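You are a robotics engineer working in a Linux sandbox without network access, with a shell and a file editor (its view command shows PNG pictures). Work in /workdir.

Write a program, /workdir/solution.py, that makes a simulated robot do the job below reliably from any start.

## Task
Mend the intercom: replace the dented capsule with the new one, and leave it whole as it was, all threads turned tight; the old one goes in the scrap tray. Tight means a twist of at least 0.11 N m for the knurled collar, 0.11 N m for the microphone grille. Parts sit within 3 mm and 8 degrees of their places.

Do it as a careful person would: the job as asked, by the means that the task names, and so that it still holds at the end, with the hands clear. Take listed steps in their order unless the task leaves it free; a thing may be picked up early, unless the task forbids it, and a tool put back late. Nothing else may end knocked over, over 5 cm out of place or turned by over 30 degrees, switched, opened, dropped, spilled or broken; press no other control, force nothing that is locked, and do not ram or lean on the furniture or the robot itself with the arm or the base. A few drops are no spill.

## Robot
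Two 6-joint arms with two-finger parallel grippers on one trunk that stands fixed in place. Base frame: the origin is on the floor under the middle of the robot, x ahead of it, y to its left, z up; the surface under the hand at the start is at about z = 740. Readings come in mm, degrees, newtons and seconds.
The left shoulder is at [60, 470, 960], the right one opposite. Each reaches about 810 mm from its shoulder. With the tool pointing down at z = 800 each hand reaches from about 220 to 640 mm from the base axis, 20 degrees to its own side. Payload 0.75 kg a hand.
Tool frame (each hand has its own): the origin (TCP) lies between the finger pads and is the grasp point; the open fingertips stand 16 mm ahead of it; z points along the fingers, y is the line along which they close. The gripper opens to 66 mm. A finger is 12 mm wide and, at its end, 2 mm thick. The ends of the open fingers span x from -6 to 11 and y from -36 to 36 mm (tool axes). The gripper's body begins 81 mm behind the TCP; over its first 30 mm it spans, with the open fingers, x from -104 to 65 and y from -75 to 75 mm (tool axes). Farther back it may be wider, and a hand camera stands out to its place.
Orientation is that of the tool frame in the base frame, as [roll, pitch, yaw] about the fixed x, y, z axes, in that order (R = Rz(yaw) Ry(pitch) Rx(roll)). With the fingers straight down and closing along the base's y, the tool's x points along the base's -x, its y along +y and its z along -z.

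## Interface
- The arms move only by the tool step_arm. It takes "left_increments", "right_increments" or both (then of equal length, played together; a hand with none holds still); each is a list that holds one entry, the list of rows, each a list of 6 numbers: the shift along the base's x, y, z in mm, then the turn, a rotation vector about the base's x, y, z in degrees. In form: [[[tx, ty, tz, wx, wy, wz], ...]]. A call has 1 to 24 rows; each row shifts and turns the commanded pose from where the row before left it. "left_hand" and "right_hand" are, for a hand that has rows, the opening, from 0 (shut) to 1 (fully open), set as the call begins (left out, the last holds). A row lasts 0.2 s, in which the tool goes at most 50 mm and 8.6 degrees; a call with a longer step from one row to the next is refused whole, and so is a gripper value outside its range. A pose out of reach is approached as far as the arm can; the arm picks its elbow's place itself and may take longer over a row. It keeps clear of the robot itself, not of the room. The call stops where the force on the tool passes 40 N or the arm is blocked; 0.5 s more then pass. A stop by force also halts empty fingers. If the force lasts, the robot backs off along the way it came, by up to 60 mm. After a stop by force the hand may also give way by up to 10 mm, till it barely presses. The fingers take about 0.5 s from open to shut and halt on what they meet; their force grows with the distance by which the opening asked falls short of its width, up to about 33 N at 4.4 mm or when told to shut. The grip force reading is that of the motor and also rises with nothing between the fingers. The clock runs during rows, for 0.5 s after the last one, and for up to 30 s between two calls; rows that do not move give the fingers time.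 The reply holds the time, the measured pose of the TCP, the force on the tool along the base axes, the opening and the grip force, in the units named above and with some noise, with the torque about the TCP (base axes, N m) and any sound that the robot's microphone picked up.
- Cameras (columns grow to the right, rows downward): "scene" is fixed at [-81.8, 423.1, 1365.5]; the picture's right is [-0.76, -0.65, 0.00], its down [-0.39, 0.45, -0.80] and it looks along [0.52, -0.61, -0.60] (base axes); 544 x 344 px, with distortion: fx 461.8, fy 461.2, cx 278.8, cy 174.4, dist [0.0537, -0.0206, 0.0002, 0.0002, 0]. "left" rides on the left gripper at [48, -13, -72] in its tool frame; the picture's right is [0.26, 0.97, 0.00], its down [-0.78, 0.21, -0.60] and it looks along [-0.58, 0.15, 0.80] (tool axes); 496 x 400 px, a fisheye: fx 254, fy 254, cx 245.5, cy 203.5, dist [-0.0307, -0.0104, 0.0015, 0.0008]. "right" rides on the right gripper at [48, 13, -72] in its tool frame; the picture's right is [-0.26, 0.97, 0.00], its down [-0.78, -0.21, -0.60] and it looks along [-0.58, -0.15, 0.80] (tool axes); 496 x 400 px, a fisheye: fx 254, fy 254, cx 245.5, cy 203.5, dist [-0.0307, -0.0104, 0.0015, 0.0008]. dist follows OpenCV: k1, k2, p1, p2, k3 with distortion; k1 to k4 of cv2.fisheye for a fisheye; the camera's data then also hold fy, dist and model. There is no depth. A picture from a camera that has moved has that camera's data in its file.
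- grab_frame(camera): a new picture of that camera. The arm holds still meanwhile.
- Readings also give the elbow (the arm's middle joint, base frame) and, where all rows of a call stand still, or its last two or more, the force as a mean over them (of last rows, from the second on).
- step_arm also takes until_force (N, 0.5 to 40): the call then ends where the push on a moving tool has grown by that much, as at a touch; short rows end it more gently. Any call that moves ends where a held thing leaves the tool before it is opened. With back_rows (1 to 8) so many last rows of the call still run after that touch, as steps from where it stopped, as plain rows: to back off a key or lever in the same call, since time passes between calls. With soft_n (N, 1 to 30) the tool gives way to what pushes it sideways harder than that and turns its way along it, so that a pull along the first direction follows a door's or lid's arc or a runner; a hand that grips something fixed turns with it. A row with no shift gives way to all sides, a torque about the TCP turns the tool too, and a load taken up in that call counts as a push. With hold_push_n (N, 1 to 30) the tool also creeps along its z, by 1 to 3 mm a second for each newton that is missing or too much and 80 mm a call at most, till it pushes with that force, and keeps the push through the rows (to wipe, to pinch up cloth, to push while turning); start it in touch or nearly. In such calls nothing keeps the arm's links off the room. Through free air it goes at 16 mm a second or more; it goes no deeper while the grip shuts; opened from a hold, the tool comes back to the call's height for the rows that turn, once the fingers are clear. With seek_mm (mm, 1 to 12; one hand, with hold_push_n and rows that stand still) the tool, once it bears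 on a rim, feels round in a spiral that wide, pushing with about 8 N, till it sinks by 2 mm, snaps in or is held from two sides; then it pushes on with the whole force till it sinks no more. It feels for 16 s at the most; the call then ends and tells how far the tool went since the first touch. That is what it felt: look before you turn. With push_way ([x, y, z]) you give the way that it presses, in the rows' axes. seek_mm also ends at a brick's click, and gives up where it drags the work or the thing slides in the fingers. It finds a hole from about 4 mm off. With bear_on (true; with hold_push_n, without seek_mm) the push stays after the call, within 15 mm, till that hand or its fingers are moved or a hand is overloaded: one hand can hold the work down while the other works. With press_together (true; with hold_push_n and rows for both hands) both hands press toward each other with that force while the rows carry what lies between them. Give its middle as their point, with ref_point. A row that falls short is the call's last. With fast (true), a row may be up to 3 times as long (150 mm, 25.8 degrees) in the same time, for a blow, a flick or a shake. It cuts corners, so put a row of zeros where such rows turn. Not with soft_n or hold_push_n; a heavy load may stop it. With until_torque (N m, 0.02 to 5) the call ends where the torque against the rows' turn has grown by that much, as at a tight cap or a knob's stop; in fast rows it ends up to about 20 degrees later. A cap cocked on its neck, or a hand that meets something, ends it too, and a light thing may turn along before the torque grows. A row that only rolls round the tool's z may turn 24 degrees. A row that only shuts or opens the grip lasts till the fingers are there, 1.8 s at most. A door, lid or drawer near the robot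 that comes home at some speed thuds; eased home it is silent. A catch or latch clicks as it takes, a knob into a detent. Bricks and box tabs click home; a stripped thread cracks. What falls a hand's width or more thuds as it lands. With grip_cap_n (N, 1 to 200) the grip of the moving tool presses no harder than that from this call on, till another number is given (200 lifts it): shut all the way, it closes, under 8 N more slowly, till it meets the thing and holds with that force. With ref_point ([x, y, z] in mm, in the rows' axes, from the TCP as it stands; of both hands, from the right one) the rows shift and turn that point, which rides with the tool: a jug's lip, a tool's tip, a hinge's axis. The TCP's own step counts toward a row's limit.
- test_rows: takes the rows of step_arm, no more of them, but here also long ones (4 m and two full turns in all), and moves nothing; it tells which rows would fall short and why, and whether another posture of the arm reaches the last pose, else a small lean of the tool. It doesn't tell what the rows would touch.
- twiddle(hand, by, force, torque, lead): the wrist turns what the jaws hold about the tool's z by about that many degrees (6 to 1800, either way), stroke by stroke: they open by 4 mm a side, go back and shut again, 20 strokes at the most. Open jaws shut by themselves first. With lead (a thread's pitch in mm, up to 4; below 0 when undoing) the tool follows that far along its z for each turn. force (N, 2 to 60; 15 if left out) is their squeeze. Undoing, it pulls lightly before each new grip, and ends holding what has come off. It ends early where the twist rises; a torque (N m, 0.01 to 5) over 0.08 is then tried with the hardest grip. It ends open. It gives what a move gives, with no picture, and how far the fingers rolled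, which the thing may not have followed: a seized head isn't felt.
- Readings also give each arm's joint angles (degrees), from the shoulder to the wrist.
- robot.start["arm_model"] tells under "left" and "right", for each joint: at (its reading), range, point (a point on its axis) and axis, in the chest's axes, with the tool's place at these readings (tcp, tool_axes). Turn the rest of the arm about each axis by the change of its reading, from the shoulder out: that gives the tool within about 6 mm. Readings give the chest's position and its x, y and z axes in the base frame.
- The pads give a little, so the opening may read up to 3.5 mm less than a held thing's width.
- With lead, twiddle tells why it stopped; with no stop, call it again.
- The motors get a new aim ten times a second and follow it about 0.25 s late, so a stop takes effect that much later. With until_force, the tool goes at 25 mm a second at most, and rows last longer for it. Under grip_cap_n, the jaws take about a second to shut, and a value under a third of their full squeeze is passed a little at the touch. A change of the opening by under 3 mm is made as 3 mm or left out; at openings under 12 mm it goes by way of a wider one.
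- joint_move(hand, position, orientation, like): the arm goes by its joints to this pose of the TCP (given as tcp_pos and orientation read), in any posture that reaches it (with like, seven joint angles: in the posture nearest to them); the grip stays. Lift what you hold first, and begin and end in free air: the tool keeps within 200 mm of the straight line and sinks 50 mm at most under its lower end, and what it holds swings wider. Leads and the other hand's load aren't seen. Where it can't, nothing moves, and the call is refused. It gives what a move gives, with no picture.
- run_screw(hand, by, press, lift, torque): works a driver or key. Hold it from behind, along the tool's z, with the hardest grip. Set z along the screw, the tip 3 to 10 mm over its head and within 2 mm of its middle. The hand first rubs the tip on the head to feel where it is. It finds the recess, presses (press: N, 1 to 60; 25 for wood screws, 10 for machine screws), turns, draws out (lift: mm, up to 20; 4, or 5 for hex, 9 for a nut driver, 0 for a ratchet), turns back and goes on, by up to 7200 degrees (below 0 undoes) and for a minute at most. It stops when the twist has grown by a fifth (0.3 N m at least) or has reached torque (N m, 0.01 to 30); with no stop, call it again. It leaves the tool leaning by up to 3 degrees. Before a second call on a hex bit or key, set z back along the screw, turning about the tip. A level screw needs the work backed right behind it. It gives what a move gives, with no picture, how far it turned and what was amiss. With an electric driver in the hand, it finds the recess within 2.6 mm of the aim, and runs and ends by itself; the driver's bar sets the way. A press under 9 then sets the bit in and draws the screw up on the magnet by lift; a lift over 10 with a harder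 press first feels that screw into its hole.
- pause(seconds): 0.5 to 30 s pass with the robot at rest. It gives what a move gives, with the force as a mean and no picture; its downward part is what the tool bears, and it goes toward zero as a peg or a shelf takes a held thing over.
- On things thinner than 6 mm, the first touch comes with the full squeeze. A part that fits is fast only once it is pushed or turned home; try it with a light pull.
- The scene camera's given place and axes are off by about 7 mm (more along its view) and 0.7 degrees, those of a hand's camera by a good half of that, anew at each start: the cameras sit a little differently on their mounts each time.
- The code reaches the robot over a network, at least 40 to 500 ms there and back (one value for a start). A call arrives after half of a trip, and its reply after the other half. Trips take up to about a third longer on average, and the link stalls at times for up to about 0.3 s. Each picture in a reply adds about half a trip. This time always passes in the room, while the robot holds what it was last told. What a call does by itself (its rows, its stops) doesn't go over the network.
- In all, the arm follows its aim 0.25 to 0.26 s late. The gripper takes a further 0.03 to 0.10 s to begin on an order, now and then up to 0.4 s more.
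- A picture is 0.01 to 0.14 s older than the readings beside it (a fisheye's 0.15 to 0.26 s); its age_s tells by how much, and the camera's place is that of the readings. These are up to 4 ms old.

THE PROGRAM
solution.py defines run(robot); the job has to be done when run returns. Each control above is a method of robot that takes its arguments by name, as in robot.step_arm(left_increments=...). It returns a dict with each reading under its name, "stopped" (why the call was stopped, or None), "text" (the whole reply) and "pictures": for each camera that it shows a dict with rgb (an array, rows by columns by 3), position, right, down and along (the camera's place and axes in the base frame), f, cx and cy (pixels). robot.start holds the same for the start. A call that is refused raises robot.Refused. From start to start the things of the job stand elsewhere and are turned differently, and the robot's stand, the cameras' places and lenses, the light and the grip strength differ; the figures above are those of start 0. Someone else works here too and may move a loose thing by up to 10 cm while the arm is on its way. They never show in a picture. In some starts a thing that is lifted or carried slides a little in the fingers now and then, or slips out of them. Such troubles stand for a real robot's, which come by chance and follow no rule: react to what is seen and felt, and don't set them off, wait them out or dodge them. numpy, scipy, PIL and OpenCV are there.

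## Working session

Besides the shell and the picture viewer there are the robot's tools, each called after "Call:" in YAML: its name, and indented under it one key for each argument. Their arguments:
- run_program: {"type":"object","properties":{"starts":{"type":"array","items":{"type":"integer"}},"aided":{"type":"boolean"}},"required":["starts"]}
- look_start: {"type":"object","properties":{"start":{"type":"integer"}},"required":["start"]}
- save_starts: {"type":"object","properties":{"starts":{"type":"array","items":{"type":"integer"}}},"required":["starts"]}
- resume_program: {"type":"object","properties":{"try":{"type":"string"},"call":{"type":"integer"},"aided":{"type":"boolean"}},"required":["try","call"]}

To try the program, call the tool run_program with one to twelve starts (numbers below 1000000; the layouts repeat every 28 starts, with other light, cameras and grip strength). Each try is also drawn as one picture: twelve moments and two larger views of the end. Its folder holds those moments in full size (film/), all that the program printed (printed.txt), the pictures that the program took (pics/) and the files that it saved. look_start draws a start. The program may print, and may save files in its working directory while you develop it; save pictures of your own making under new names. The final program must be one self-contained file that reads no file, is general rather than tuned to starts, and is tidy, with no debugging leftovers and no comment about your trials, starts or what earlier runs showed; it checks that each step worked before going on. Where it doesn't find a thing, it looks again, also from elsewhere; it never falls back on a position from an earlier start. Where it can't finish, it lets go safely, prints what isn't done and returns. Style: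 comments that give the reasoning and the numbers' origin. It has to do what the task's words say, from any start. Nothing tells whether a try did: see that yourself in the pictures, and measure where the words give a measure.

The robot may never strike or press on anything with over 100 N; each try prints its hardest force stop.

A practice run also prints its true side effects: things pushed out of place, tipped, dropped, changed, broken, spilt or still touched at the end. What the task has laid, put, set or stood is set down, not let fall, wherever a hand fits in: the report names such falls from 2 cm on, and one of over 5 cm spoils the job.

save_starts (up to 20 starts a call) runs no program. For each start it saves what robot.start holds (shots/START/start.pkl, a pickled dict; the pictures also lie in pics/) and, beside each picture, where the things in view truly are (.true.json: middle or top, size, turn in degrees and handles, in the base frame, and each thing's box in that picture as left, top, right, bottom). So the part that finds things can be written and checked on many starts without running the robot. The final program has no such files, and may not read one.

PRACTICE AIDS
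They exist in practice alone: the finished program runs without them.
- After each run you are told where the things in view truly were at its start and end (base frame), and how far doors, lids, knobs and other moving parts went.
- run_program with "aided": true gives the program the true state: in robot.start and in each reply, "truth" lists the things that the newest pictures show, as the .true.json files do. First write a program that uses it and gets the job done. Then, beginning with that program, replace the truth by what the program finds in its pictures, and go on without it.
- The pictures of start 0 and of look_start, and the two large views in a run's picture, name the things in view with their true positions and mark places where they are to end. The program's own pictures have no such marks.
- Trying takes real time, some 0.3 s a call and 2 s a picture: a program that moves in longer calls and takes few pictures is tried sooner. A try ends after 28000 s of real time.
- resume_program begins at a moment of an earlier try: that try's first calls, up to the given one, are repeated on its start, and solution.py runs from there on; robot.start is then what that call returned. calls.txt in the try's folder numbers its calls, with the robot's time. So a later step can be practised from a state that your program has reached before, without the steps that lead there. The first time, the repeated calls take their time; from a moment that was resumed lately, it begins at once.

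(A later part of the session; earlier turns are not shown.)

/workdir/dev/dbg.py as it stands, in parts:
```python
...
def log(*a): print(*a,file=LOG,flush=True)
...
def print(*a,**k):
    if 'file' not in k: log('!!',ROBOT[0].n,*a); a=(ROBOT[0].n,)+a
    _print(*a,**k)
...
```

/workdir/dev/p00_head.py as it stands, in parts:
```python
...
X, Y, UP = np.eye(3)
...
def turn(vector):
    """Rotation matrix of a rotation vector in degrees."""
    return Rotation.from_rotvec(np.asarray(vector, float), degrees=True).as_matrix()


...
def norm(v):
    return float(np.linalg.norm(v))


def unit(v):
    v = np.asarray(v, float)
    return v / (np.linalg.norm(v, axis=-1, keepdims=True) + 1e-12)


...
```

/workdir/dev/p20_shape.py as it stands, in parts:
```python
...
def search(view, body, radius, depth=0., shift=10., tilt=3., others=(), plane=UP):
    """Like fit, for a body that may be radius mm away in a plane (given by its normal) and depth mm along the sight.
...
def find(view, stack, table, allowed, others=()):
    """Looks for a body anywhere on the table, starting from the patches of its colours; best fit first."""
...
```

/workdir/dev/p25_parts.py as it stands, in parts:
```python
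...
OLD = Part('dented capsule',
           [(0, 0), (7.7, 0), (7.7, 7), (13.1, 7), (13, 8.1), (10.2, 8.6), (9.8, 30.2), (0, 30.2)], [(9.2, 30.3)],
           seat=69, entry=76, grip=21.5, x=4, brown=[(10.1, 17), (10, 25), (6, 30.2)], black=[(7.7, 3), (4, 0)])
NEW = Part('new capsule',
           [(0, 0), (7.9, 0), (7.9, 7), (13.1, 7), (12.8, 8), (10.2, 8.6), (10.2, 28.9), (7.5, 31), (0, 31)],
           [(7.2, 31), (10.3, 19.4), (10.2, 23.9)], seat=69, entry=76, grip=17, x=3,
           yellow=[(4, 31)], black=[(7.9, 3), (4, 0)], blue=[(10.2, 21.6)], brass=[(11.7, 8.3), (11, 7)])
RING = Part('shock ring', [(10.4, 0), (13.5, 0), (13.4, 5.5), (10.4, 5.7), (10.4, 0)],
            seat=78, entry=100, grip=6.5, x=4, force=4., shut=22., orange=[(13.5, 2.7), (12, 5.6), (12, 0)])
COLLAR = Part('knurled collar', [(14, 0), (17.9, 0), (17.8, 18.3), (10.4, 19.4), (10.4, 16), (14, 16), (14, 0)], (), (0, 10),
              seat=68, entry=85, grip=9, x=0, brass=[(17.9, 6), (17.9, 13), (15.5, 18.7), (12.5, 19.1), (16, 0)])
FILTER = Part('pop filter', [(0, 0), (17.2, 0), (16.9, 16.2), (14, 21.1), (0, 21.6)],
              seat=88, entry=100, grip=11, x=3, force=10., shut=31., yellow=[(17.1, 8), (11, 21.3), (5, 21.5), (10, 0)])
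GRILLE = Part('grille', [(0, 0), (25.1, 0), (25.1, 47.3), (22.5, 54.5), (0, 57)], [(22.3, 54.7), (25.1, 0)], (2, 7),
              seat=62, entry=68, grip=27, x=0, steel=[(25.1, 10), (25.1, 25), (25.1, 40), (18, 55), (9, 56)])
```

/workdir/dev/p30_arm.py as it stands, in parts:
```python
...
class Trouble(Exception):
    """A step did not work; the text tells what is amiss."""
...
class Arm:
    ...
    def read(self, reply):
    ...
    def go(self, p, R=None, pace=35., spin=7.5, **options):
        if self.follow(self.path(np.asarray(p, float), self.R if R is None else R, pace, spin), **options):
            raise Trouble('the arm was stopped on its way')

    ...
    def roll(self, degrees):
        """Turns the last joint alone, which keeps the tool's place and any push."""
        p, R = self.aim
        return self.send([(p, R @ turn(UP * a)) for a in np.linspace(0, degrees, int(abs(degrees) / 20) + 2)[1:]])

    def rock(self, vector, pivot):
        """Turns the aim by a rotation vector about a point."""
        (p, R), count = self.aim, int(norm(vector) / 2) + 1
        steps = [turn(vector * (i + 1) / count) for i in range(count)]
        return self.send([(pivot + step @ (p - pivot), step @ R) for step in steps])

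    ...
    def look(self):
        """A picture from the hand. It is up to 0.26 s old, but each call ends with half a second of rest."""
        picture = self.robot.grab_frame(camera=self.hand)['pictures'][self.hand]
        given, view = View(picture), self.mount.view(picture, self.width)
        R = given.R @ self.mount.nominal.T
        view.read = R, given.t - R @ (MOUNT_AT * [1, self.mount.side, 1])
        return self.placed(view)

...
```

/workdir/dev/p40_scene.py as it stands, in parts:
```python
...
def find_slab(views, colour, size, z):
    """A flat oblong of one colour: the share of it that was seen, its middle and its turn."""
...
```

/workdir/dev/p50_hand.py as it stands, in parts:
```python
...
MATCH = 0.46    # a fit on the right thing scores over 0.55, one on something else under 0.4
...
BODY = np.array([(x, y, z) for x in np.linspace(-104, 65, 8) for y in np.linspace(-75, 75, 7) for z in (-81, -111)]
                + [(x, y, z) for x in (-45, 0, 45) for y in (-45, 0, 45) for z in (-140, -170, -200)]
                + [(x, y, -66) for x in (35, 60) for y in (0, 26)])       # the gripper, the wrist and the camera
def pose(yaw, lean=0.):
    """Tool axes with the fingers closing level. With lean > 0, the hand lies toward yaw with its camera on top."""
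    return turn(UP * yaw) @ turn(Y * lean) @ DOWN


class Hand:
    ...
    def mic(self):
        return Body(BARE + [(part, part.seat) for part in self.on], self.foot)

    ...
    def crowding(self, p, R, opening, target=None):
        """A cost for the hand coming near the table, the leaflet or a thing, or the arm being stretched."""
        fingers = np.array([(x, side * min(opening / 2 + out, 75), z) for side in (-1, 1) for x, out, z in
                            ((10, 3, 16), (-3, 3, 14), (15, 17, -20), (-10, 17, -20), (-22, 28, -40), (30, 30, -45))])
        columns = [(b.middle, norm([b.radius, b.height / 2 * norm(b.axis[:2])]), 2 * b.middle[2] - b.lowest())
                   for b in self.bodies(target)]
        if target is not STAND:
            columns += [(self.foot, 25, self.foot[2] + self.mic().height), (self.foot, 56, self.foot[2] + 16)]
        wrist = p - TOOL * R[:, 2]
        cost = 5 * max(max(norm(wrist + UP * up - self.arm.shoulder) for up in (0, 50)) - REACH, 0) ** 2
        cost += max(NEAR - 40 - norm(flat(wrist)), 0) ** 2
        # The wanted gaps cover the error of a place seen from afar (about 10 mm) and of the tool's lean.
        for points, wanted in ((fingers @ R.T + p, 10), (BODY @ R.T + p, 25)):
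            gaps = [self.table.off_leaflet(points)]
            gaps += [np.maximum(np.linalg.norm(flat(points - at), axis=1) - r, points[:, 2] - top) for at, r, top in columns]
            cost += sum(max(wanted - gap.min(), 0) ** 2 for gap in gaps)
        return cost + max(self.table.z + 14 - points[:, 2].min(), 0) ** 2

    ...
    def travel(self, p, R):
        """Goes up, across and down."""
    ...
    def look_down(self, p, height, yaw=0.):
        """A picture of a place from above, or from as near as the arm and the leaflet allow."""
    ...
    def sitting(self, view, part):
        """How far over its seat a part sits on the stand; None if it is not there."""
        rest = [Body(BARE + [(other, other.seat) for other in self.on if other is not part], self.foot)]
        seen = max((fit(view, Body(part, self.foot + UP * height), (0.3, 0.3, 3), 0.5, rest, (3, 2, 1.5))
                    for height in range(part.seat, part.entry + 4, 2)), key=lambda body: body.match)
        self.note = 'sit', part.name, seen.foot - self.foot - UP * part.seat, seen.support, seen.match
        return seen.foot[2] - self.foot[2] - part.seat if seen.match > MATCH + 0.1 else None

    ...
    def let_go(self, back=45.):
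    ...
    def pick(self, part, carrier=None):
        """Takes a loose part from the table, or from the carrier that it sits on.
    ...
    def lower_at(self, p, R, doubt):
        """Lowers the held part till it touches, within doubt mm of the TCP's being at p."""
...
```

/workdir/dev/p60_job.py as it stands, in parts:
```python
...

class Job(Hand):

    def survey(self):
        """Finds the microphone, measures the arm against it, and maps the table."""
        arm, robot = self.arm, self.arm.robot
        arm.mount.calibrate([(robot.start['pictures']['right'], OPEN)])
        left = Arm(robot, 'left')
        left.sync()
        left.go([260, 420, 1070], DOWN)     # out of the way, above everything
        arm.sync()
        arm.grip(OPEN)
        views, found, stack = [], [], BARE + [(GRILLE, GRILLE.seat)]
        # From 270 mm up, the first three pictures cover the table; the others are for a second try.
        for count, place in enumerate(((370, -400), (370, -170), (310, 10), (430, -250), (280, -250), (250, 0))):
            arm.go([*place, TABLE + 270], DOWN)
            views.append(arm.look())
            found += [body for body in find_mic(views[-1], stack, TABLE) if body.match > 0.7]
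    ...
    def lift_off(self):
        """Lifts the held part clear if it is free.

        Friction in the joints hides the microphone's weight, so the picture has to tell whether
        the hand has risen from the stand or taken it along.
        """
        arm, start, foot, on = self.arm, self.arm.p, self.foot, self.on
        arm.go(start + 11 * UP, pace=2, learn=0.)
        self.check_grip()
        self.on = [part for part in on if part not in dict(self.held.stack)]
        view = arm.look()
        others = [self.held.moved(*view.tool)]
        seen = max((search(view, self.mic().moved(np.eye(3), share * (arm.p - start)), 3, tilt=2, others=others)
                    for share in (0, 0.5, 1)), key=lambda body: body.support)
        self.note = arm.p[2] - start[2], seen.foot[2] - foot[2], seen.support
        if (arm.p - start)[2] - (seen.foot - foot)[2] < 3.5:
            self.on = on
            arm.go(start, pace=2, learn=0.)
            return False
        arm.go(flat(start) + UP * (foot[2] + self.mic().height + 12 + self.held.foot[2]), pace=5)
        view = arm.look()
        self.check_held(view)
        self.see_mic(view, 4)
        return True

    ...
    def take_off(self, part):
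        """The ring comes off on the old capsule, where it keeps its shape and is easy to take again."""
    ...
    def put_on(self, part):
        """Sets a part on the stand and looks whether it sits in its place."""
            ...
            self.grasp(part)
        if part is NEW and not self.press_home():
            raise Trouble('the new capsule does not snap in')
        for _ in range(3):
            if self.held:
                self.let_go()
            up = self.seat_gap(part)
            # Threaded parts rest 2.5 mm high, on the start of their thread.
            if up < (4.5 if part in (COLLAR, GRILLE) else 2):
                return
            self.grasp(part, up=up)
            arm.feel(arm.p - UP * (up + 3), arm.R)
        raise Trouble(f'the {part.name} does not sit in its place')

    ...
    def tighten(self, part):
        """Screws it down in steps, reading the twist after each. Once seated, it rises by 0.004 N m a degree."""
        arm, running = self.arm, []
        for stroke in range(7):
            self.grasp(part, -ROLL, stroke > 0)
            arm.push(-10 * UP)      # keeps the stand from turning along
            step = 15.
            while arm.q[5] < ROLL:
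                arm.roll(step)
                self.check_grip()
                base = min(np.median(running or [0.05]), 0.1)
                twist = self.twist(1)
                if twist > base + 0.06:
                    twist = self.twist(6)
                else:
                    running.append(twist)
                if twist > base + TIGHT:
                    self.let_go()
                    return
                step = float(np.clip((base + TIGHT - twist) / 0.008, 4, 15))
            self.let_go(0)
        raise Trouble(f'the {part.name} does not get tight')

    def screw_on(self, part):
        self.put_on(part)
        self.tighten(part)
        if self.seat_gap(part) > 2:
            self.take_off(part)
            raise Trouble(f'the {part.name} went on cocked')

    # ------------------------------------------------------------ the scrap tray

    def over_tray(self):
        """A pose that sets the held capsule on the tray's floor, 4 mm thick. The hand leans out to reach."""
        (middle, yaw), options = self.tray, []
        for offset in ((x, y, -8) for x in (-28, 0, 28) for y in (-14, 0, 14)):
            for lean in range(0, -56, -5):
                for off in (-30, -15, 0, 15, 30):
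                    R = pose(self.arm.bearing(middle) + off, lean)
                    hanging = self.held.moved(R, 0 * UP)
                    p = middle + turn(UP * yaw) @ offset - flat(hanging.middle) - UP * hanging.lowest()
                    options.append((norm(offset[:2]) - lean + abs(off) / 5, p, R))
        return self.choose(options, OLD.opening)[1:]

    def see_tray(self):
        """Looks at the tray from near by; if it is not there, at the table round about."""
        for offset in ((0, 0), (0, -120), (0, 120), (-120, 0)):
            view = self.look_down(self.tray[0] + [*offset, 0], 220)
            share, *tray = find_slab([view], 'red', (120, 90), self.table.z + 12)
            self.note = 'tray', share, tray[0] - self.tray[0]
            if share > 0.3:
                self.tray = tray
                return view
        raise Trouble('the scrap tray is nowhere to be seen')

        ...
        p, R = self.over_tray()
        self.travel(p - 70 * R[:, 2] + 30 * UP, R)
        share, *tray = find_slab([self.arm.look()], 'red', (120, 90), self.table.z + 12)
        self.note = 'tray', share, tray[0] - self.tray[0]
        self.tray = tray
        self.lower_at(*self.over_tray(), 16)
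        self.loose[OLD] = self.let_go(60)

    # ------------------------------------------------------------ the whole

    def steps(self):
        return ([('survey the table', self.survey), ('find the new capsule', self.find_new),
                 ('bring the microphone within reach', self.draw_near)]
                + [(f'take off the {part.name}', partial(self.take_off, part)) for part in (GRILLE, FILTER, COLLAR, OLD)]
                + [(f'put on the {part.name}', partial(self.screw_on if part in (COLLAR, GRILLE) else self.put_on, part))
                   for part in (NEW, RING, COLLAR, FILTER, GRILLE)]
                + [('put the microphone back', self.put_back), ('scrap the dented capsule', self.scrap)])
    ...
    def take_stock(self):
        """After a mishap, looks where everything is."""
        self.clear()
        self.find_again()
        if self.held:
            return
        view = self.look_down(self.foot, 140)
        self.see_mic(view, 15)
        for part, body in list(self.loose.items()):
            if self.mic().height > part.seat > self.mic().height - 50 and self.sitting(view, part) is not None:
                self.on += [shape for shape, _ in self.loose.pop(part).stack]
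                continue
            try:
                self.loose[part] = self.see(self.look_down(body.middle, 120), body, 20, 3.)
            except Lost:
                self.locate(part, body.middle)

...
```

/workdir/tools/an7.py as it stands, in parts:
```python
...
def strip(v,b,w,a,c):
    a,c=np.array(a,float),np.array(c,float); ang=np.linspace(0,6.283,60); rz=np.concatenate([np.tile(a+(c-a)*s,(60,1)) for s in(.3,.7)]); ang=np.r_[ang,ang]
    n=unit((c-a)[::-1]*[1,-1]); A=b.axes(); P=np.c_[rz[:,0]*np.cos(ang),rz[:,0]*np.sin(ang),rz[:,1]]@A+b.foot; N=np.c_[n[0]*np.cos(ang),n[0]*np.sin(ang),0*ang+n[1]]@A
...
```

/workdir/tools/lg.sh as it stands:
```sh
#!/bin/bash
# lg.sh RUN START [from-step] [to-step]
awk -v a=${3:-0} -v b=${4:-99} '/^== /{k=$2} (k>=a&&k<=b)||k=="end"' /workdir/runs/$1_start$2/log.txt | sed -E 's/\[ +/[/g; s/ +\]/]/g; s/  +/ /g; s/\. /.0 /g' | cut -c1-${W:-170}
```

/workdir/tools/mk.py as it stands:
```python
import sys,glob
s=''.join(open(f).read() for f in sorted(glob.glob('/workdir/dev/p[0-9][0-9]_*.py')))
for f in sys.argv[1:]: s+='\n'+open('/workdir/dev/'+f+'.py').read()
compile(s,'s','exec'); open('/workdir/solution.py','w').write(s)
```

```bash
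cd /workdir && for s in 1 2 5 23; do echo "-- $s"; W=150 tools/lg.sh 054 $s | grep -E " sit | tray [0-9]|lift|!!|short" | sed -E 's/^ *[0-9]+ //' | tr '\n' ';' | cut -c1-1100; echo; done; tools/lg.sh 054 2 4 4 | grep -vE "see mic|choose" | head -12;  tools/lg.sh 054 5 1 1 | grep -vE "see "
```

```text
-- 1
lift [9.9 -1.6] 0.98;lift [10.2 0.3] 0.92;lift [10.6 -0.3] 0.78;lift [8.8 0.4] 0.97; short 5.5; short -0.2;sit new capsule [-0.1 -0.0 0.5] 0.63 0.61; short -0.5;sit shock ring [0.1 -0.1 0.4] 0.62 0.71; short 2.2;sit knurled collar [-0.2 -0.5 3.3] 0.73 0.72;sit knurled collar [-0.1 -0.4 1.9] 0.78 0.71; short -0.4;sit pop filter [0.0 0.2 -0.9] 0.66 0.8; short 2.3;sit grille [0.1 0.3 0.2] 0.81 0.84;sit grille [0.1 0.1 0.2] 0.84 0.84;tray 0.9 [0.0 5.0 0.];tray 0.91 [-5.0 5.0 0.];!! 815 done 815 1109;

-- 2
lift [9.2 -1.8] 0.96;lift [3.9 1.3] 0.93;!! 127 Trying again, since the pop filter does not come off.;sit new capsule [0.0 0.0 0.] 0.0 0.0;sit grille [0.3 0.3 4.6] 0.21 0.23;lift [11.9 -0.4] 0.92;lift [10.5 -0.3] 0.81;lift [10.1 0.1] 0.98; short -0.3;sit new capsule [0.1 0.1 -0.1] 0.73 0.69; short -0.9;sit shock ring [0.1 -0.2 1.] 0.59 0.71; short 13.9; short 2.5;sit knurled collar [-0.2 0.3 0.6] 0.85 0.79;sit knurled collar [-0.2 -0.2 1.5] 0.73 0.69; short -0.7;sit pop filter [-0.0 -0.0 0.1] 0.82 0.9; short 2.3;sit grille [-0.2 -0.1 0.3] 0.86 0.87;sit grille [-0.0 0.0 0.1] 0.88 0.87;tray 0.91 [0.0 0.0 0.];tray 0.75 [0.0 0.0 0.];!! 903 done 903 1281;

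-- 5
lift [11.5 -1.6] 0.95;lift [1.4 1.1] 0.91;!! 205 Trying again, since the pop filter does not come off.;sit new capsule [0.0 0.0 0.] 0.0 0.0;sit grille [0.2 0.3 3.9] 0.15 0.16;lift [6.1 -0.2] 0.91;lift [8.5 0.2] 0.78;lift [7.2 -0.] 0.96; short 6.1; short 5.7; short -0.8;sit new capsule [0.1 0.1 -0.] 0.72 0.68; short -0.4;sit shock ring [-0.1 -0.1 1.1] 0.76 0.8; short 2.7;sit knurled collar [-0.1 0.1 0.5] 0.84 0.79;sit knurled collar [-0.4 -0.3 1.5] 0.8 0.74; short 10.9; short -0.9;sit pop filter [0.1 -0.0 0.1] 0.86 0.92; short 48.2; short 1.9;sit grille [-0.1 0.0 0.1] 0.85 0.86;sit grille [-0.0 -0.0 0.1] 0.85 0.86;tray 0.9 [0.0 0.0 0.];tray 0.84 [10.0 0.0 0.];!! 1024 done 1024 1743;

-- 23
lift [9.5 -1.3] 0.94;lift [12.0 0.] 0.92;lift [7.6 0.2] 0.77;lift [8.1 0.2] 0.93; short -0.9;sit new capsule [0.2 0.2 -1.2] 0.84 0.75; short 20.6; short -0.8;sit shock ring [0.1 0.1 0.7] 0.53 0.65; short 28.8; short 2.3;sit knurled collar [-0.3 -0.0 1.3] 0.79 0.74;sit knurled collar [-0.1 -0.1 0.1] 0.68 0.64; short -0.9;sit pop filter [-0.0 -0.0 0.1] 0.96 0.96; short 1.9;sit grille [-0.1 -0.1 0.2] 0.86 0.85;sit grille [-0.1 -0.1 0.1] 0.87 0.86;tray 0.88 [0.0 5.0 0.];tray 0.68 [-5.0 -10.0 0.];!! 1013 done 1013 1379;

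== 4 take off the pop filter call 110 t 189 [interco 323 -152 778 y-113 t0]
 124 shut pop fi [3.5 0.0 22.4] w 33.4 p [328.1 -155.4 851.1] q [-1.9 59.1 -2.1]
 126 lift [3.9 1.3] 0.93
!! 127 Trying again, since the pop filter does not come off.
 130 let go pop fi [325.8 -158.5 831.1] [-0.7 0.5]
 135 sit new capsule [0.0 0.0 0.] 0.0 0.0
 139 see new ca [390.0 -314.5 738.3] d [-6.0 -4.1 4.9] tilt [0.4 -5.3] 0.68 0.62
 139 sit grille [0.3 0.3 4.6] 0.21 0.23
 143 see grille [410.7 -80.1 740.9] d [0.3 -0.6 0.4] tilt [-0.4 -0.4] 0.62 0.74
 157 shut pop fi [2.5 -0.0 21.2] w 33.4 p [328.1 -155.3 850.] q [-1.7 58.8 -2.5]
 159 lift [11.9 -0.4] 0.92
 161 held pop fi [2.1 -0.0 22.3] -0.1 w 33.4 <[-0.4 -0.1 1.1] -0 1.00 0.98> <[-0.4 -0.1 1.1] -1 1.00 0.98> [pop fil 323 -152 861 y-113 t1]
== 1 find the new capsule call 27 t 54 [interco 362 -67 778 y-66 t0]
 31 located new capsule [534.8 -322.3 748.6] [9.7 97.6] 0.76 [new cap 533 -323 752 y55 t98]
 choose 135 [531.4 -322.0 758.7] yaw -186 lean 10
 49 shut new ca [-13.6 -0.0 5.8] w 23.1 p [529.4 -321.0 760.5] q [-5.5 37.2 -151.9]
 51 held new ca [-13.4 0.0 4.1] -109.8 w 23.1 <[0.2 0.1 -1.7] -110 0.51 0.54> <[0.2 0.1 -1.7] -110 0.52 0.55> [new cap 531 -324 778 y54 t98]
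 choose 0 [302.7 -198.0 762.1] yaw -222 lean 12
 55 held new ca [-14.1 0.0 5.2] -109.8 w 23.1 <[-0.7 0.0 1.1] -110 0.52 0.51> <[-0.5 0.1 0.7] -111 0.54 0.52> [new cap 308 -204 783 y23 t96]
 70 feel True 778.9->759.5 of 747.3 -1.2/3 -1.0/3 -1.1/2 -0.6/2 -0.4/3 -0.9/2 -0.6/3 -0.5/2 0.7/10 lat [-1.2 -2.2]
 73 let go new ca [292.3 -191.7 751.6] [65.8 72.7]
 choose 0 [314.3 -211.8 757.9] yaw -47 lean 38
 89 shut new ca [17.6 0.0 20.8] w 18.2 p [318.9 -215.7 756.4] q [47.6 55.1 34.4]
 91 held new ca [18.2 -0.0 21.6] 56.2 w 18.2 <[0.6 -0.1 0.8] 56 0.65 0.67> <[0.8 -0.1 0.7] 57 0.62 0.66> [new cap 307 -208 782 y16 t98]
 choose 0 [310.8 -205.2 768.4] yaw -222 lean -56
 96 held new ca [18.6 0.0 20.6] 56.2 w 18.2 <[0.4 0.1 -1.] 56 0.66 0.74> <[0.2 0.0 -0.9] 56 0.71 0.76> [new cap 304 -202 790 y-56 t1]
 111 feel True 783.5->765.7 of 752.2 -1.0/4 -1.0/3 -1.4/3 -1.0/3 -0.9/3 -1.0/4 -0.7/3 -1.4/5 0.1/8 lat [-0.0 -0.2]
 114 let go new ca [305.3 -201.2 738.8] [0.2 0.5]
== end 1024 1743.3 [interco 360 -71 778 y-64 t0] [new cap 360 -71 825 y-52 t0] [microph 360 -71 831 y4 t0] [dented 420 120 756 y-29 t98] [scrap t 428 133 751 y-100 t0] [t
!! 1024 done 1024 1743
```

View /workdir/runs/054_start23/film.png

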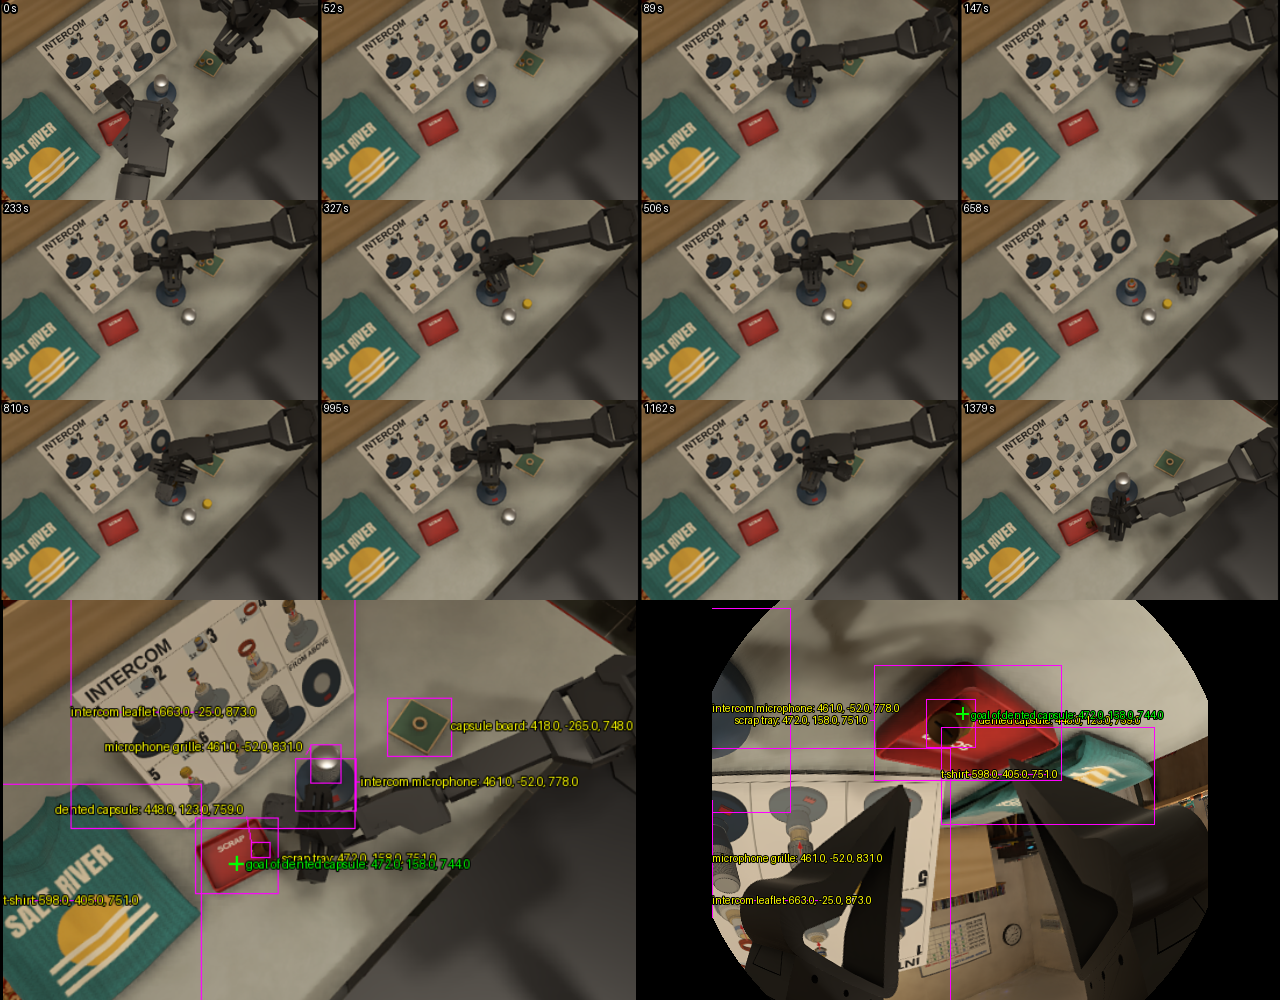

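```bash
cd /workdir && cat > tools/ed.py <<'E'
class Ed:
    def __init__(s,name):
        import glob; s.f=glob.glob(f'/workdir/dev/{name}*.py')[0]; s.s=open(s.f).read()
    def sub(s,a,b):
        assert s.s.count(a)==1,(s.s.count(a),a); s.s=s.s.replace(a,b); s.save(); return s
    def between(s,a,b,new):
        i=s.s.index(a); j=s.s.index(b,i) if b else len(s.s); s.s=s.s[:i]+new+s.s[j:]; s.save(); return s
    def save(s): open(s.f,'w').write(s.s)
E
cat > tools/sm.py <<'E'
import sys,glob,re,os,pickle,numpy as np
for d in sorted(glob.glob(f'/workdir/runs/{sys.argv[1]}_start*'),key=lambda d:int(d.split('start')[1])):
    L=open(d+'/log.txt').read(); n=int(d.split('start')[1]); out=[]
    def T(line):
        return {m[0].strip():(np.array([float(x) for x in m[1:4]]),float(m[4]),m[5]) for m in re.findall(r'\[(.{7}) (-?\d+) (-?\d+) (-?\d+) y(-?\d+) t(\w+)\]',line)}
    heads=[l for l in L.split('\n') if l.startswith('== ')]; e=T(heads[-1]) if 'end' in heads[-1] else {}
    if 'dented' in e and 'scrap t' in e:
        a=np.radians(e['scrap t'][1]); v=e['dented'][0]-e['scrap t'][0]; out.append(f"tray {v[0]*np.cos(a)+v[1]*np.sin(a):.0f},{-v[0]*np.sin(a)+v[1]*np.cos(a):.0f} z{e['dented'][0][2]:.0f}")
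    out.append('lift '+' '.join(f'{float(a)-float(b):.0f}' for a,b in re.findall(r'lift \[ *(\S+) +(\S+?) *\]',L)))
    sh=[' '.join(re.findall(r'short (\S+)',b)) for b in L.split('\n== ')]; out.append('short '+'|'.join(s for s in sh if s))
    out.append('sit '+' '.join(f"{m[0][0]}{float(m[1]):.0f}/{m[2][1:]}" for m in re.findall(r'sit (\w+)[\w ]* \[.* (\S+?) *\] \S+ (\S+)',L)))
    out.append('tw '+' '.join(f"{m[0]}:{m[1].split()[-1]}" for m in re.findall(r'twist (\d+) (.*)',L)))
    out.append('snap '+' '.join(re.findall(r'heard: snap\n.*push -(\d+)',L)))
    print(n,'; '.join(out))
    for l in L.split('\n'):
        if (l.startswith('!!') and ' done ' not in l) or ('>>' in l and not re.search('heard: (pop|snap)$',l)): print('     ',l.strip()[:130])
E
cd tools && python3 - <<'E'
from ed import Ed
e=Ed('p25'); e.sub("            seat=62, entry=68","            seat=62, entry=68") if 0 else 0
e.s=e.s.rstrip('\n')+"\nSTACKING = [(OLD, NEW), (RING,), (COLLAR,), (FILTER,), (GRILLE,)]       # as the leaflet shows it\n\n\n"; e.save()
e=Ed('p50')
e.sub("if seen.match > MATCH + 0.1 else None","if seen.match > MATCH else None")
e.sub("""        # The wanted gaps cover""","""        forearm = wrist + np.arange(0, 250, 25)[:, None] * unit(self.arm.shoulder - wrist) - 30 * UP
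        # The wanted gaps cover""")
e.sub("(BODY @ R.T + p, 25)):","(forearm, 20), (BODY @ R.T + p, 25)):")
e=Ed('p60')
e.sub("""        arm.go(start + 11 * UP, pace=2, learn=0.)
""","""        arm.go(start + 11 * UP, pace=2, learn=0.)
        for degrees in (-12, 12):       # a twist frees what only binds by friction
            arm.rock(degrees * UP, arm.aim[0] + arm.aim[1] @ self.held.foot)
""")
e.sub("(4.5 if part in (COLLAR, GRILLE) else 2)","(5 if part in (COLLAR, GRILLE) else 2.5)")
e.sub("""                arm.roll(step)
""","""                arm.roll(step)
                self.turned[part] += step
""")
e.between("    def screw_on","    # ------------------------------------------------------------ the scrap",'''    def screw_on(self, part):
        """A thread that gets tight in under half of its two turns has gone on cocked."""
        if part not in self.on or part not in self.turned:
            self.turned[part] = 0.
        self.put_on(part)
        self.tighten(part)
        if self.turned[part] < 360:
            self.take_off(part)
            raise Trouble(f'the {part.name} went on cocked')

''')
e.sub("class Job(Hand):\n\n",'''class Job(Hand):
    """The steps of the repair."""

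    def __init__(self, robot):
        super().__init__(robot)
        self.views = self.home = None       # the survey's pictures; the microphone's own place and turn
        self.turned = {}                    # degrees by which each threaded part has been screwed on

''')
e.sub("for x in (-28, 0, 28) for y in (-14, 0, 14))","for x in (-20, 0, 20) for y in (-10, 0, 10))")
e.sub("(norm(offset[:2]) - lean + abs(off) / 5, p, R)","(1.5 * norm(offset[:2]) - lean + abs(off) / 5, p, R)")
e.between("    def see_tray","    # ------------------------------------------------------------ the whole",'''    def see_tray(self, view):
        share, *tray = find_slab([view], 'red', (120, 90), self.table.z + 12)
        self.note = 'tray', share, tray[0] - self.tray[0]
        if share > 0.4:     # it scores about 0.9 in plain view, the button or a drawing under 0.2
            self.tray = tray
        return share > 0.4

    def in_tray(self, point):
        return bool((np.abs((point - self.tray[0]) @ turn(UP * self.tray[1]))[:2] < (55, 40)).all())

    def scrap(self):
        if not any(self.see_tray(self.look_down(self.tray[0] + [x, y, 0], 220))
                   for x, y in ((0, 0), (0, -120), (0, 120), (-120, 0))):
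            raise Trouble('the scrap tray is nowhere to be seen')
        if not self.held:
            if self.in_tray(self.loose[OLD].middle):
                return
            self.pick(OLD)
        # A leaning tool is read differently, so the tray is measured once more from that pose.
        p, R = self.over_tray()
        self.travel(p - 70 * R[:, 2] + 30 * UP, R)
        if not self.see_tray(self.arm.look()):
            raise Trouble('the scrap tray is not where it was')
        self.lower_at(*self.over_tray(), 16)
        self.loose[OLD] = self.let_go(60)
        found = find(self.arm.look(), OLD, self.table.z + 4, self.in_tray)
        self.note = 'scrapped', *[x for b in found[:1] for x in (b.middle, b.match)]
        if not found or found[0].match < MATCH:
            raise Trouble('the dented capsule is not to be seen in the tray')

''')
e.sub("if self.mic().height > part.seat > self.mic().height - 50 and self.sitting","if part in STACKING[len(self.on) % 5] and self.sitting")
e.sub("part in STACKING[len(self.on) % 5] and self.sitting","any(part in layer for layer in STACKING[len(self.on):][:1]) and self.sitting")
E
cd .. && python3 tools/mk.py dbg go
```

```text
(no output)
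```

Call:
run_program:
  starts: [6,7,8,9,10,11,12,13]
  aided: true

```text
start 6: the program ran to its end; ended at 1760 s after 1178 calls; force stops 0; side effects: none; picture: runs/055_start6/film.png
truly, at the start (base frame, mm): intercom microphone middle [334.0, -69.0, 778.0], turned -96.0 degrees; new capsule middle [375.0, -189.0, 752.0], turned 1.0 degrees; microphone grille middle [334.0, -69.0, 831.0], turned -96.0 degrees; scrap tray top [371.0, 122.0, 744.0], turned -83.0 degrees; scrap tray middle [371.0, 122.0, 751.0], turned -83.0 degrees; intercom leaflet middle [614.0, -12.0, 873.0], turned -99.0 degrees; capsule board middle [397.0, -263.0, 748.0], turned -79.0 degrees; t-shirt middle [548.0, 405.0, 751.0], its own corners (two of the hem, then the upper outer ends) [[705.0, 450.0, 749.0], [705.0, 358.0, 750.0], [603.0, 305.0, 750.0], [603.0, 506.0, 750.0]], the middle of its top edge [731.0, 405.0, 742.0], 29% lying open
truly, at the end (base frame, mm): intercom microphone middle [333.0, -72.0, 778.0], turned -98.0 degrees; new capsule middle [333.0, -72.0, 825.0], turned 129.0 degrees; microphone grille middle [333.0, -72.0, 831.0], turned -11.0 degrees; dented capsule middle [363.0, 106.0, 756.0], turned -4.0 degrees; scrap tray top [372.0, 122.0, 744.0], turned -83.0 degrees; scrap tray middle [372.0, 122.0, 751.0], turned -83.0 degrees; intercom leaflet middle [614.0, -12.0, 873.0], turned -99.0 degrees; t-shirt middle [548.0, 405.0, 751.0], its own corners (two of the hem, then the upper outer ends) [[705.0, 450.0, 749.0], [705.0, 358.0, 750.0], [603.0, 305.0, 750.0], [603.0, 506.0, 750.0]], the middle of its top edge [731.0, 405.0, 742.0], 29% lying open; capsule board middle [397.0, -263.0, 748.0], turned -79.0 degrees
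634 Trying again, since the knurled collar does not go on.
760 Trying again, since the knurled collar does not go on.
1178 done 1178 1758

start 7: the program ran to its end; ended at 1447 s after 1089 calls; force stops 0; side effects: none; picture: runs/055_start7/film.png
truly, at the start (base frame, mm): intercom microphone middle [272.0, -240.0, 778.0], turned -37.0 degrees; new capsule middle [396.0, -342.0, 763.0], turned -15.0 degrees; microphone grille middle [272.0, -240.0, 831.0], turned -37.0 degrees; scrap tray top [376.0, -3.0, 744.0], turned -93.0 degrees; scrap tray middle [376.0, -3.0, 751.0], turned -93.0 degrees; capsule board middle [426.0, -342.0, 748.0], turned -87.0 degrees; intercom leaflet middle [613.0, -152.0, 873.0], turned -95.0 degrees
truly, at the end (base frame, mm): intercom microphone middle [267.0, -252.0, 778.0], turned -41.0 degrees; new capsule middle [267.0, -252.0, 825.0], turned -2.0 degrees; microphone grille middle [267.0, -252.0, 831.0], turned 42.0 degrees; dented capsule middle [376.0, -8.0, 759.0], turned -22.0 degrees; scrap tray top [376.0, -2.0, 744.0], turned -93.0 degrees; scrap tray middle [376.0, -2.0, 751.0], turned -93.0 degrees; intercom leaflet middle [613.0, -152.0, 873.0], turned -95.0 degrees; capsule board middle [427.0, -342.0, 748.0], turned -87.0 degrees; t-shirt middle [548.0, 305.0, 751.0], its own corners (two of the hem, then the upper outer ends) [[705.0, 350.0, 749.0], [705.0, 258.0, 750.0], [603.0, 205.0, 750.0], [603.0, 406.0, 750.0]], the middle of its top edge [731.0, 305.0, 742.0], 29% lying open
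135 Trying again, since the arm was stopped on its way.
357 Trying again, since the new capsule does not snap in.
395 Trying again, since the new capsule does not snap in.
1089 done 1089 1445

start 8: the program ran to its end; ended at 1315 s after 1013 calls; force stops 0; side effects: none; picture: runs/055_start8/film.png
truly, at the start (base frame, mm): intercom microphone middle [270.0, -243.0, 778.0], turned -114.0 degrees; new capsule middle [391.0, -269.0, 763.0], turned -179.0 degrees; microphone grille middle [270.0, -243.0, 831.0], turned -114.0 degrees; scrap tray top [380.0, 96.0, 744.0], turned -109.0 degrees; scrap tray middle [380.0, 96.0, 751.0], turned -109.0 degrees; intercom leaflet middle [626.0, -51.0, 873.0], turned -101.0 degrees; capsule board middle [418.0, -299.0, 748.0], turned -87.0 degrees
truly, at the end (base frame, mm): intercom microphone middle [270.0, -248.0, 778.0], turned -115.0 degrees; new capsule middle [270.0, -248.0, 825.0], turned -156.0 degrees; microphone grille middle [270.0, -248.0, 831.0], turned -45.0 degrees; dented capsule middle [381.0, 98.0, 759.0], turned -100.0 degrees; scrap tray top [380.0, 96.0, 744.0], turned -109.0 degrees; scrap tray middle [380.0, 96.0, 751.0], turned -109.0 degrees; intercom leaflet middle [626.0, -51.0, 873.0], turned -101.0 degrees; t-shirt middle [548.0, 355.0, 751.0], its own corners (two of the hem, then the upper outer ends) [[705.0, 400.0, 749.0], [705.0, 308.0, 750.0], [603.0, 255.0, 750.0], [603.0, 456.0, 750.0]], the middle of its top edge [731.0, 355.0, 742.0], 29% lying open; capsule board middle [418.0, -299.0, 748.0], turned -87.0 degrees
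328 Trying again, since the new capsule does not snap in.
1013 done 1013 1313

start 9: the program ran to its end; ended at 1949 s after 1056 calls; force stops 0; side effects: none; picture: runs/055_start9/film.png
truly, at the start (base frame, mm): intercom microphone middle [382.0, -130.0, 778.0], turned -64.0 degrees; new capsule middle [387.0, -344.0, 752.0], turned 82.0 degrees; microphone grille middle [382.0, -130.0, 831.0], turned -64.0 degrees; scrap tray top [462.0, 66.0, 744.0], turned -89.0 degrees; scrap tray middle [462.0, 66.0, 751.0], turned -89.0 degrees; capsule board middle [460.0, -360.0, 748.0], turned -90.0 degrees; intercom leaflet middle [661.0, -214.0, 873.0], turned -95.0 degrees; t-shirt middle [598.0, 305.0, 751.0], its own corners (two of the hem, then the upper outer ends) [[755.0, 350.0, 749.0], [755.0, 258.0, 750.0], [653.0, 205.0, 750.0], [653.0, 406.0, 750.0]], the middle of its top edge [781.0, 305.0, 742.0], 29% lying open
truly, at the end (base frame, mm): intercom microphone middle [377.0, -131.0, 778.0], turned -62.0 degrees; new capsule middle [377.0, -131.0, 825.0], turned -178.0 degrees; microphone grille middle [377.0, -131.0, 831.0], turned 26.0 degrees; dented capsule middle [449.0, 48.0, 756.0], turned 143.0 degrees; scrap tray top [462.0, 66.0, 744.0], turned -89.0 degrees; scrap tray middle [462.0, 66.0, 751.0], turned -89.0 degrees; t-shirt middle [598.0, 305.0, 751.0], its own corners (two of the hem, then the upper outer ends) [[755.0, 350.0, 749.0], [755.0, 258.0, 750.0], [653.0, 205.0, 750.0], [653.0, 406.0, 750.0]], the middle of its top edge [781.0, 305.0, 742.0], 29% lying open; intercom leaflet middle [661.0, -214.0, 873.0], turned -95.0 degrees; capsule board middle [460.0, -360.0, 748.0], turned -90.0 degrees
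345 Trying again, since the new capsule is not where it was.
1056 done 1056 1946

start 10: the program ran to its end; ended at 1160 s after 633 calls; force stops 5, the hardest at 47 N; side effects: none; picture: runs/055_start10/film.png
truly, at the start (base frame, mm): intercom microphone middle [431.0, -144.0, 778.0], turned -137.0 degrees; new capsule middle [450.0, -328.0, 763.0], turned 128.0 degrees; microphone grille middle [431.0, -144.0, 831.0], turned -137.0 degrees; scrap tray top [430.0, 51.0, 744.0], turned -76.0 degrees; scrap tray middle [430.0, 51.0, 751.0], turned -76.0 degrees; capsule board middle [447.0, -300.0, 748.0], turned -70.0 degrees; intercom leaflet middle [661.0, -96.0, 873.0], turned -81.0 degrees
truly, at the end (base frame, mm): intercom microphone middle [433.0, -130.0, 778.0], turned -142.0 degrees; new capsule middle [433.0, -130.0, 825.0], turned 139.0 degrees; knurled collar middle [545.0, -413.0, 750.0], turned 101.0 degrees; microphone grille middle [308.0, -1.0, 768.0], turned 49.0 degrees; dented capsule middle [528.0, -245.0, 755.0], turned -149.0 degrees; scrap tray top [430.0, 51.0, 744.0], turned -76.0 degrees; capsule board middle [447.0, -300.0, 748.0], turned -70.0 degrees; intercom leaflet middle [661.0, -96.0, 873.0], turned -81.0 degrees
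371 Trying again, since the arm was stopped on its way.
372 Trying again, since the knurled collar is not where it was.
525 Trying again, since the knurled collar is not where it was.
561 Trying again, since the knurled collar is not where it was.
592 Trying again, since the knurled collar is not where it was.
632 FAILED 9 put on the knurled collar Lost('the knurled collar is not where it was')

start 11: the program ran to its end; ended at 1182 s after 660 calls; force stops 0; side effects: none; picture: runs/055_start11/film.png
truly, at the start (base frame, mm): intercom microphone middle [276.0, -140.0, 778.0], turned -60.0 degrees; new capsule middle [381.0, -263.0, 763.0], turned -107.0 degrees; microphone grille middle [276.0, -140.0, 831.0], turned -60.0 degrees; scrap tray top [396.0, 146.0, 744.0], turned -69.0 degrees; scrap tray middle [396.0, 146.0, 751.0], turned -69.0 degrees; capsule board middle [413.0, -268.0, 748.0], turned -92.0 degrees; intercom leaflet middle [627.0, -123.0, 873.0], turned -89.0 degrees
truly, at the end (base frame, mm): intercom microphone middle [275.0, -143.0, 778.0], turned -59.0 degrees; new capsule middle [275.0, -143.0, 825.0], turned -78.0 degrees; microphone grille middle [365.0, -68.0, 768.0], turned 15.0 degrees; dented capsule middle [305.0, -6.0, 755.0], turned -54.0 degrees; scrap tray top [396.0, 146.0, 744.0], turned -69.0 degrees; scrap tray middle [396.0, 146.0, 751.0], turned -69.0 degrees; t-shirt middle [548.0, 405.0, 751.0], its own corners (two of the hem, then the upper outer ends) [[705.0, 450.0, 749.0], [705.0, 358.0, 750.0], [603.0, 305.0, 750.0], [603.0, 506.0, 750.0]], the middle of its top edge [731.0, 405.0, 742.0], 29% lying open
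388 Trying again, since the shock ring is not where it was.
442 Trying again, since the arm was stopped on its way.
497 Trying again, since the shock ring is nowhere to be seen.
551 Trying again, since the shock ring is nowhere to be seen.
605 Trying again, since the shock ring is nowhere to be seen.
659 FAILED 8 put on the shock ring Trouble('the shock ring is nowhere to be seen')

start 12: the program ran to its end; ended at 221 s after 127 calls; force stops 0; side effects: none; picture: runs/055_start12/film.png
truly, at the start (base frame, mm): intercom microphone middle [340.0, -56.0, 778.0], turned -65.0 degrees; new capsule middle [334.0, -243.0, 752.0], turned -36.0 degrees; microphone grille middle [340.0, -56.0, 831.0], turned -65.0 degrees; scrap tray top [559.0, 3.0, 744.0], turned -162.0 degrees; capsule board middle [269.0, -284.0, 748.0], turned -128.0 degrees; scrap tray middle [559.0, 3.0, 751.0], turned -162.0 degrees; intercom leaflet middle [624.0, -246.0, 873.0], turned -139.0 degrees
truly, at the end (base frame, mm): intercom microphone middle [340.0, -56.0, 778.0], turned -65.0 degrees; new capsule middle [394.0, -515.0, 752.0], turned -5.0 degrees; microphone grille middle [340.0, -56.0, 831.0], turned -65.0 degrees; scrap tray top [559.0, 3.0, 744.0], turned -162.0 degrees; capsule board middle [269.0, -284.0, 748.0], turned -128.0 degrees
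71 Trying again, since the arm was stopped on its way.
82 Trying again, since the arm was stopped on its way.
93 Trying again, since the arm was stopped on its way.
104 Trying again, since the arm was stopped on its way.
115 Trying again, since the arm was stopped on its way.
126 FAILED 1 find the new capsule Trouble('the arm was stopped on its way')

start 13: the program ran to its end; ended at 1803 s after 1294 calls; force stops 0; side effects: none; picture: runs/055_start13/film.png
truly, at the start (base frame, mm): intercom microphone middle [337.0, -92.0, 778.0], turned -102.0 degrees; new capsule middle [520.0, -207.0, 752.0], turned -60.0 degrees; microphone grille middle [337.0, -92.0, 831.0], turned -102.0 degrees; scrap tray top [468.0, 167.0, 744.0], turned -62.0 degrees; capsule board middle [444.0, -246.0, 748.0], turned -89.0 degrees; scrap tray middle [468.0, 167.0, 751.0], turned -62.0 degrees; intercom leaflet middle [677.0, -54.0, 873.0], turned -96.0 degrees
truly, at the end (base frame, mm): intercom microphone middle [337.0, -98.0, 778.0], turned -104.0 degrees; microphone grille middle [337.0, -98.0, 831.0], turned -9.0 degrees; dented capsule middle [426.0, 104.0, 756.0], turned -33.0 degrees; scrap tray top [429.0, 141.0, 744.0], turned -64.0 degrees; scrap tray middle [429.0, 141.0, 751.0], turned -64.0 degrees; capsule board middle [444.0, -246.0, 748.0], turned -89.0 degrees; intercom leaflet middle [677.0, -54.0, 873.0], turned -96.0 degrees
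1276 Trying again, since the dented capsule is not to be seen in the tray.
1294 done 1294 1802
```

```bash
cd /workdir && python3 tools/sm.py 055; grep -h scrapped runs/055*/log.txt
```

```text
6 tray 15,-11 z756; lift 13 13 11 15; short 4.0|20.8 -0.2|7.0 14.1 16.1 15.6 14.7 16.3 14.5 29.5 2.7|-1.6|2.1; sit n0/.72 s4/.66 s2/.74 k3/.76 p0/.83 g0/.87; tw 53:24* 52:20*; snap 34
      !! 634 Trying again, since the knurled collar does not go on.
      !! 760 Trying again, since the knurled collar does not go on.
      >> 924 step_arm stopped in row 1 (right hand): the held thing left the tool; the commanded pose is now the measured one
7 tray 6,0 z759; lift 12 11 11 12 12 12; short -0.5 2.9 -0.6|14.6 1.6|1.8|-2.7|5.0; sit g5/.21 n-0/.67 s0/.83 k0/.77 p0/.89 g0/.85; tw 63:15* 69:14*; snap 18
      >> 135 step_arm stopped in row 11 (right hand): the held thing left the tool; the commanded pose is now the measured one
      !! 135 Trying again, since the arm was stopped on its way.
      !! 357 Trying again, since the new capsule does not snap in.
      !! 395 Trying again, since the new capsule does not snap in.
      >> 761 step_arm stopped in row 1 (right hand): the held thing left the tool; the commanded pose is now the measured one
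      >> 762 step_arm stopped in row 1 (right hand): the held thing left the tool; the commanded pose is now the measured one
8 tray -2,0 z759; lift 12 11 12 11 11; short 5.4 -0.1|-1.1|2.2|5.6 0.2|1.9; sit n-0/.67 s2/.72 k3/.76 p0/.89 g0/.84; tw 54:45* 60:20*; snap 26
      !! 328 Trying again, since the new capsule does not snap in.
      >> 645 step_arm stopped in row 1 (right hand): the held thing left the tool; the commanded pose is now the measured one
9 tray 18,-13 z756; lift 14 12 10 13; short -0.8|0.1|2.1|-0.6|1.9; sit n-2/.41 d-2/.28 n-0/.74 s2/.71 k0/.8 p0/.92 g0/.87; tw 53:19* 57:24*; snap 14
      !! 345 Trying again, since the new capsule is not where it was.
      >> 762 step_arm stopped in row 1 (right hand): the held thing left the tool; the commanded pose is now the measured one
10 lift 12 10 12 10; short 0.3|-0.8; sit n0/.67 s0/.82 k-4/.06 k-4/.06 k-2/.06 k-1/.05; tw ; snap 18
      >> 371 step_arm heard: thud | stopped in row 6 (right hand): the held thing left the tool; the commanded pose is now the measured 
      !! 371 Trying again, since the arm was stopped on its way.
      !! 372 Trying again, since the knurled collar is not where it was.
      >> 414 step_arm stopped in row 4 (right hand): the force on the tool passed its limit at 47 N (the readings are from after the sto
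      >> 416 step_arm stopped in row 3 (right hand): the force on the tool passed its limit at 42 N (the readings are from after the sto
      >> 417 step_arm stopped in row 4 (right hand): the force on the tool passed its limit at 42 N (the readings are from after the sto
      >> 418 step_arm stopped in row 4 (right hand): the force on the tool passed its limit at 43 N (the readings are from after the sto
      >> 419 step_arm stopped in row 4 (right hand): the force on the tool passed its limit at 41 N (the readings are from after the sto
      !! 525 Trying again, since the knurled collar is not where it was.
      !! 561 Trying again, since the knurled collar is not where it was.
      !! 592 Trying again, since the knurled collar is not where it was.
      !! 632 FAILED 9 put on the knurled collar Lost('the knurled collar is not where it was')
11 lift 11 10 9 8; short 0.5|16.2 10.0 by; sit n-0/.72 s5/.12 s5/.15 s6/.13 s4/.11 s-1/.13; tw ; snap 30
      >> 385 step_arm stopped in row 2 (right hand): the held thing left the tool; the commanded pose is now the measured one
      !! 388 Trying again, since the shock ring is not where it was.
      >> 441 step_arm right hand out of reach, approached as far as the arm can: row 1 (row 1: the arm is stretched; short by 5.0 mm and
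      !! 442 Trying again, since the arm was stopped on its way.
      !! 497 Trying again, since the shock ring is nowhere to be seen.
      !! 551 Trying again, since the shock ring is nowhere to be seen.
      !! 605 Trying again, since the shock ring is nowhere to be seen.
      !! 659 FAILED 8 put on the shock ring Trouble('the shock ring is nowhere to be seen')
12 lift ; short by by by by by by; sit ; tw ; snap 
      >> 70 step_arm right hand out of reach, approached as far as the arm can: row 2 (row 2: the arm would meet the robot's body; short
      !! 71 Trying again, since the arm was stopped on its way.
      >> 81 step_arm right hand out of reach, approached as far as the arm can: row 4 (row 4: the arm would meet the robot's body; short
      !! 82 Trying again, since the arm was stopped on its way.
      >> 92 step_arm right hand out of reach, approached as far as the arm can: row 3 (row 3: the arm would meet the robot's body; short
      !! 93 Trying again, since the arm was stopped on its way.
      >> 103 step_arm right hand out of reach, approached as far as the arm can: row 4 (row 4: the arm would meet the robot's body; shor
      !! 104 Trying again, since the arm was stopped on its way.
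      >> 114 step_arm right hand out of reach, approached as far as the arm can: row 4 (row 4: the arm would meet the robot's body; shor
      !! 115 Trying again, since the arm was stopped on its way.
      >> 125 step_arm right hand out of reach, approached as far as the arm can: row 4 (row 4: the arm would meet the robot's body; shor
      !! 126 FAILED 1 find the new capsule Trouble('the arm was stopped on its way')
13 tray 32,-19 z756; lift 11 20 10 12; short -0.4|15.3 15.1 15.1 1.4|14.3 15.6 2.6|-1.1|24.7 2.1|by; sit n-0/.69 s0/.75 k0/.74 p1/.84 g0/.86; tw 59:21* 61:18*; snap 14
      >> 237 step_arm stopped in row 1 (right hand): the held thing left the tool; the commanded pose is now the measured one
      >> 940 step_arm stopped in row 1 (right hand): the held thing left the tool; the commanded pose is now the measured one
      >> 1251 step_arm right hand out of reach, approached as far as the arm can: row 2 (row 2: joint 2 at its end (1 is at the shoulder
      !! 1276 Trying again, since the dented capsule is not to be seen in the tray.
  1276 scrapped
  1177 scrapped [364.7 110.5 756.2] 0.6
  1088 scrapped [374.4   2.4 757.3] 0.79
  1012 scrapped [386.8  94.8 750.4] 0.71
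  1055 scrapped [446.6  56.1 750.1] 0.66
```

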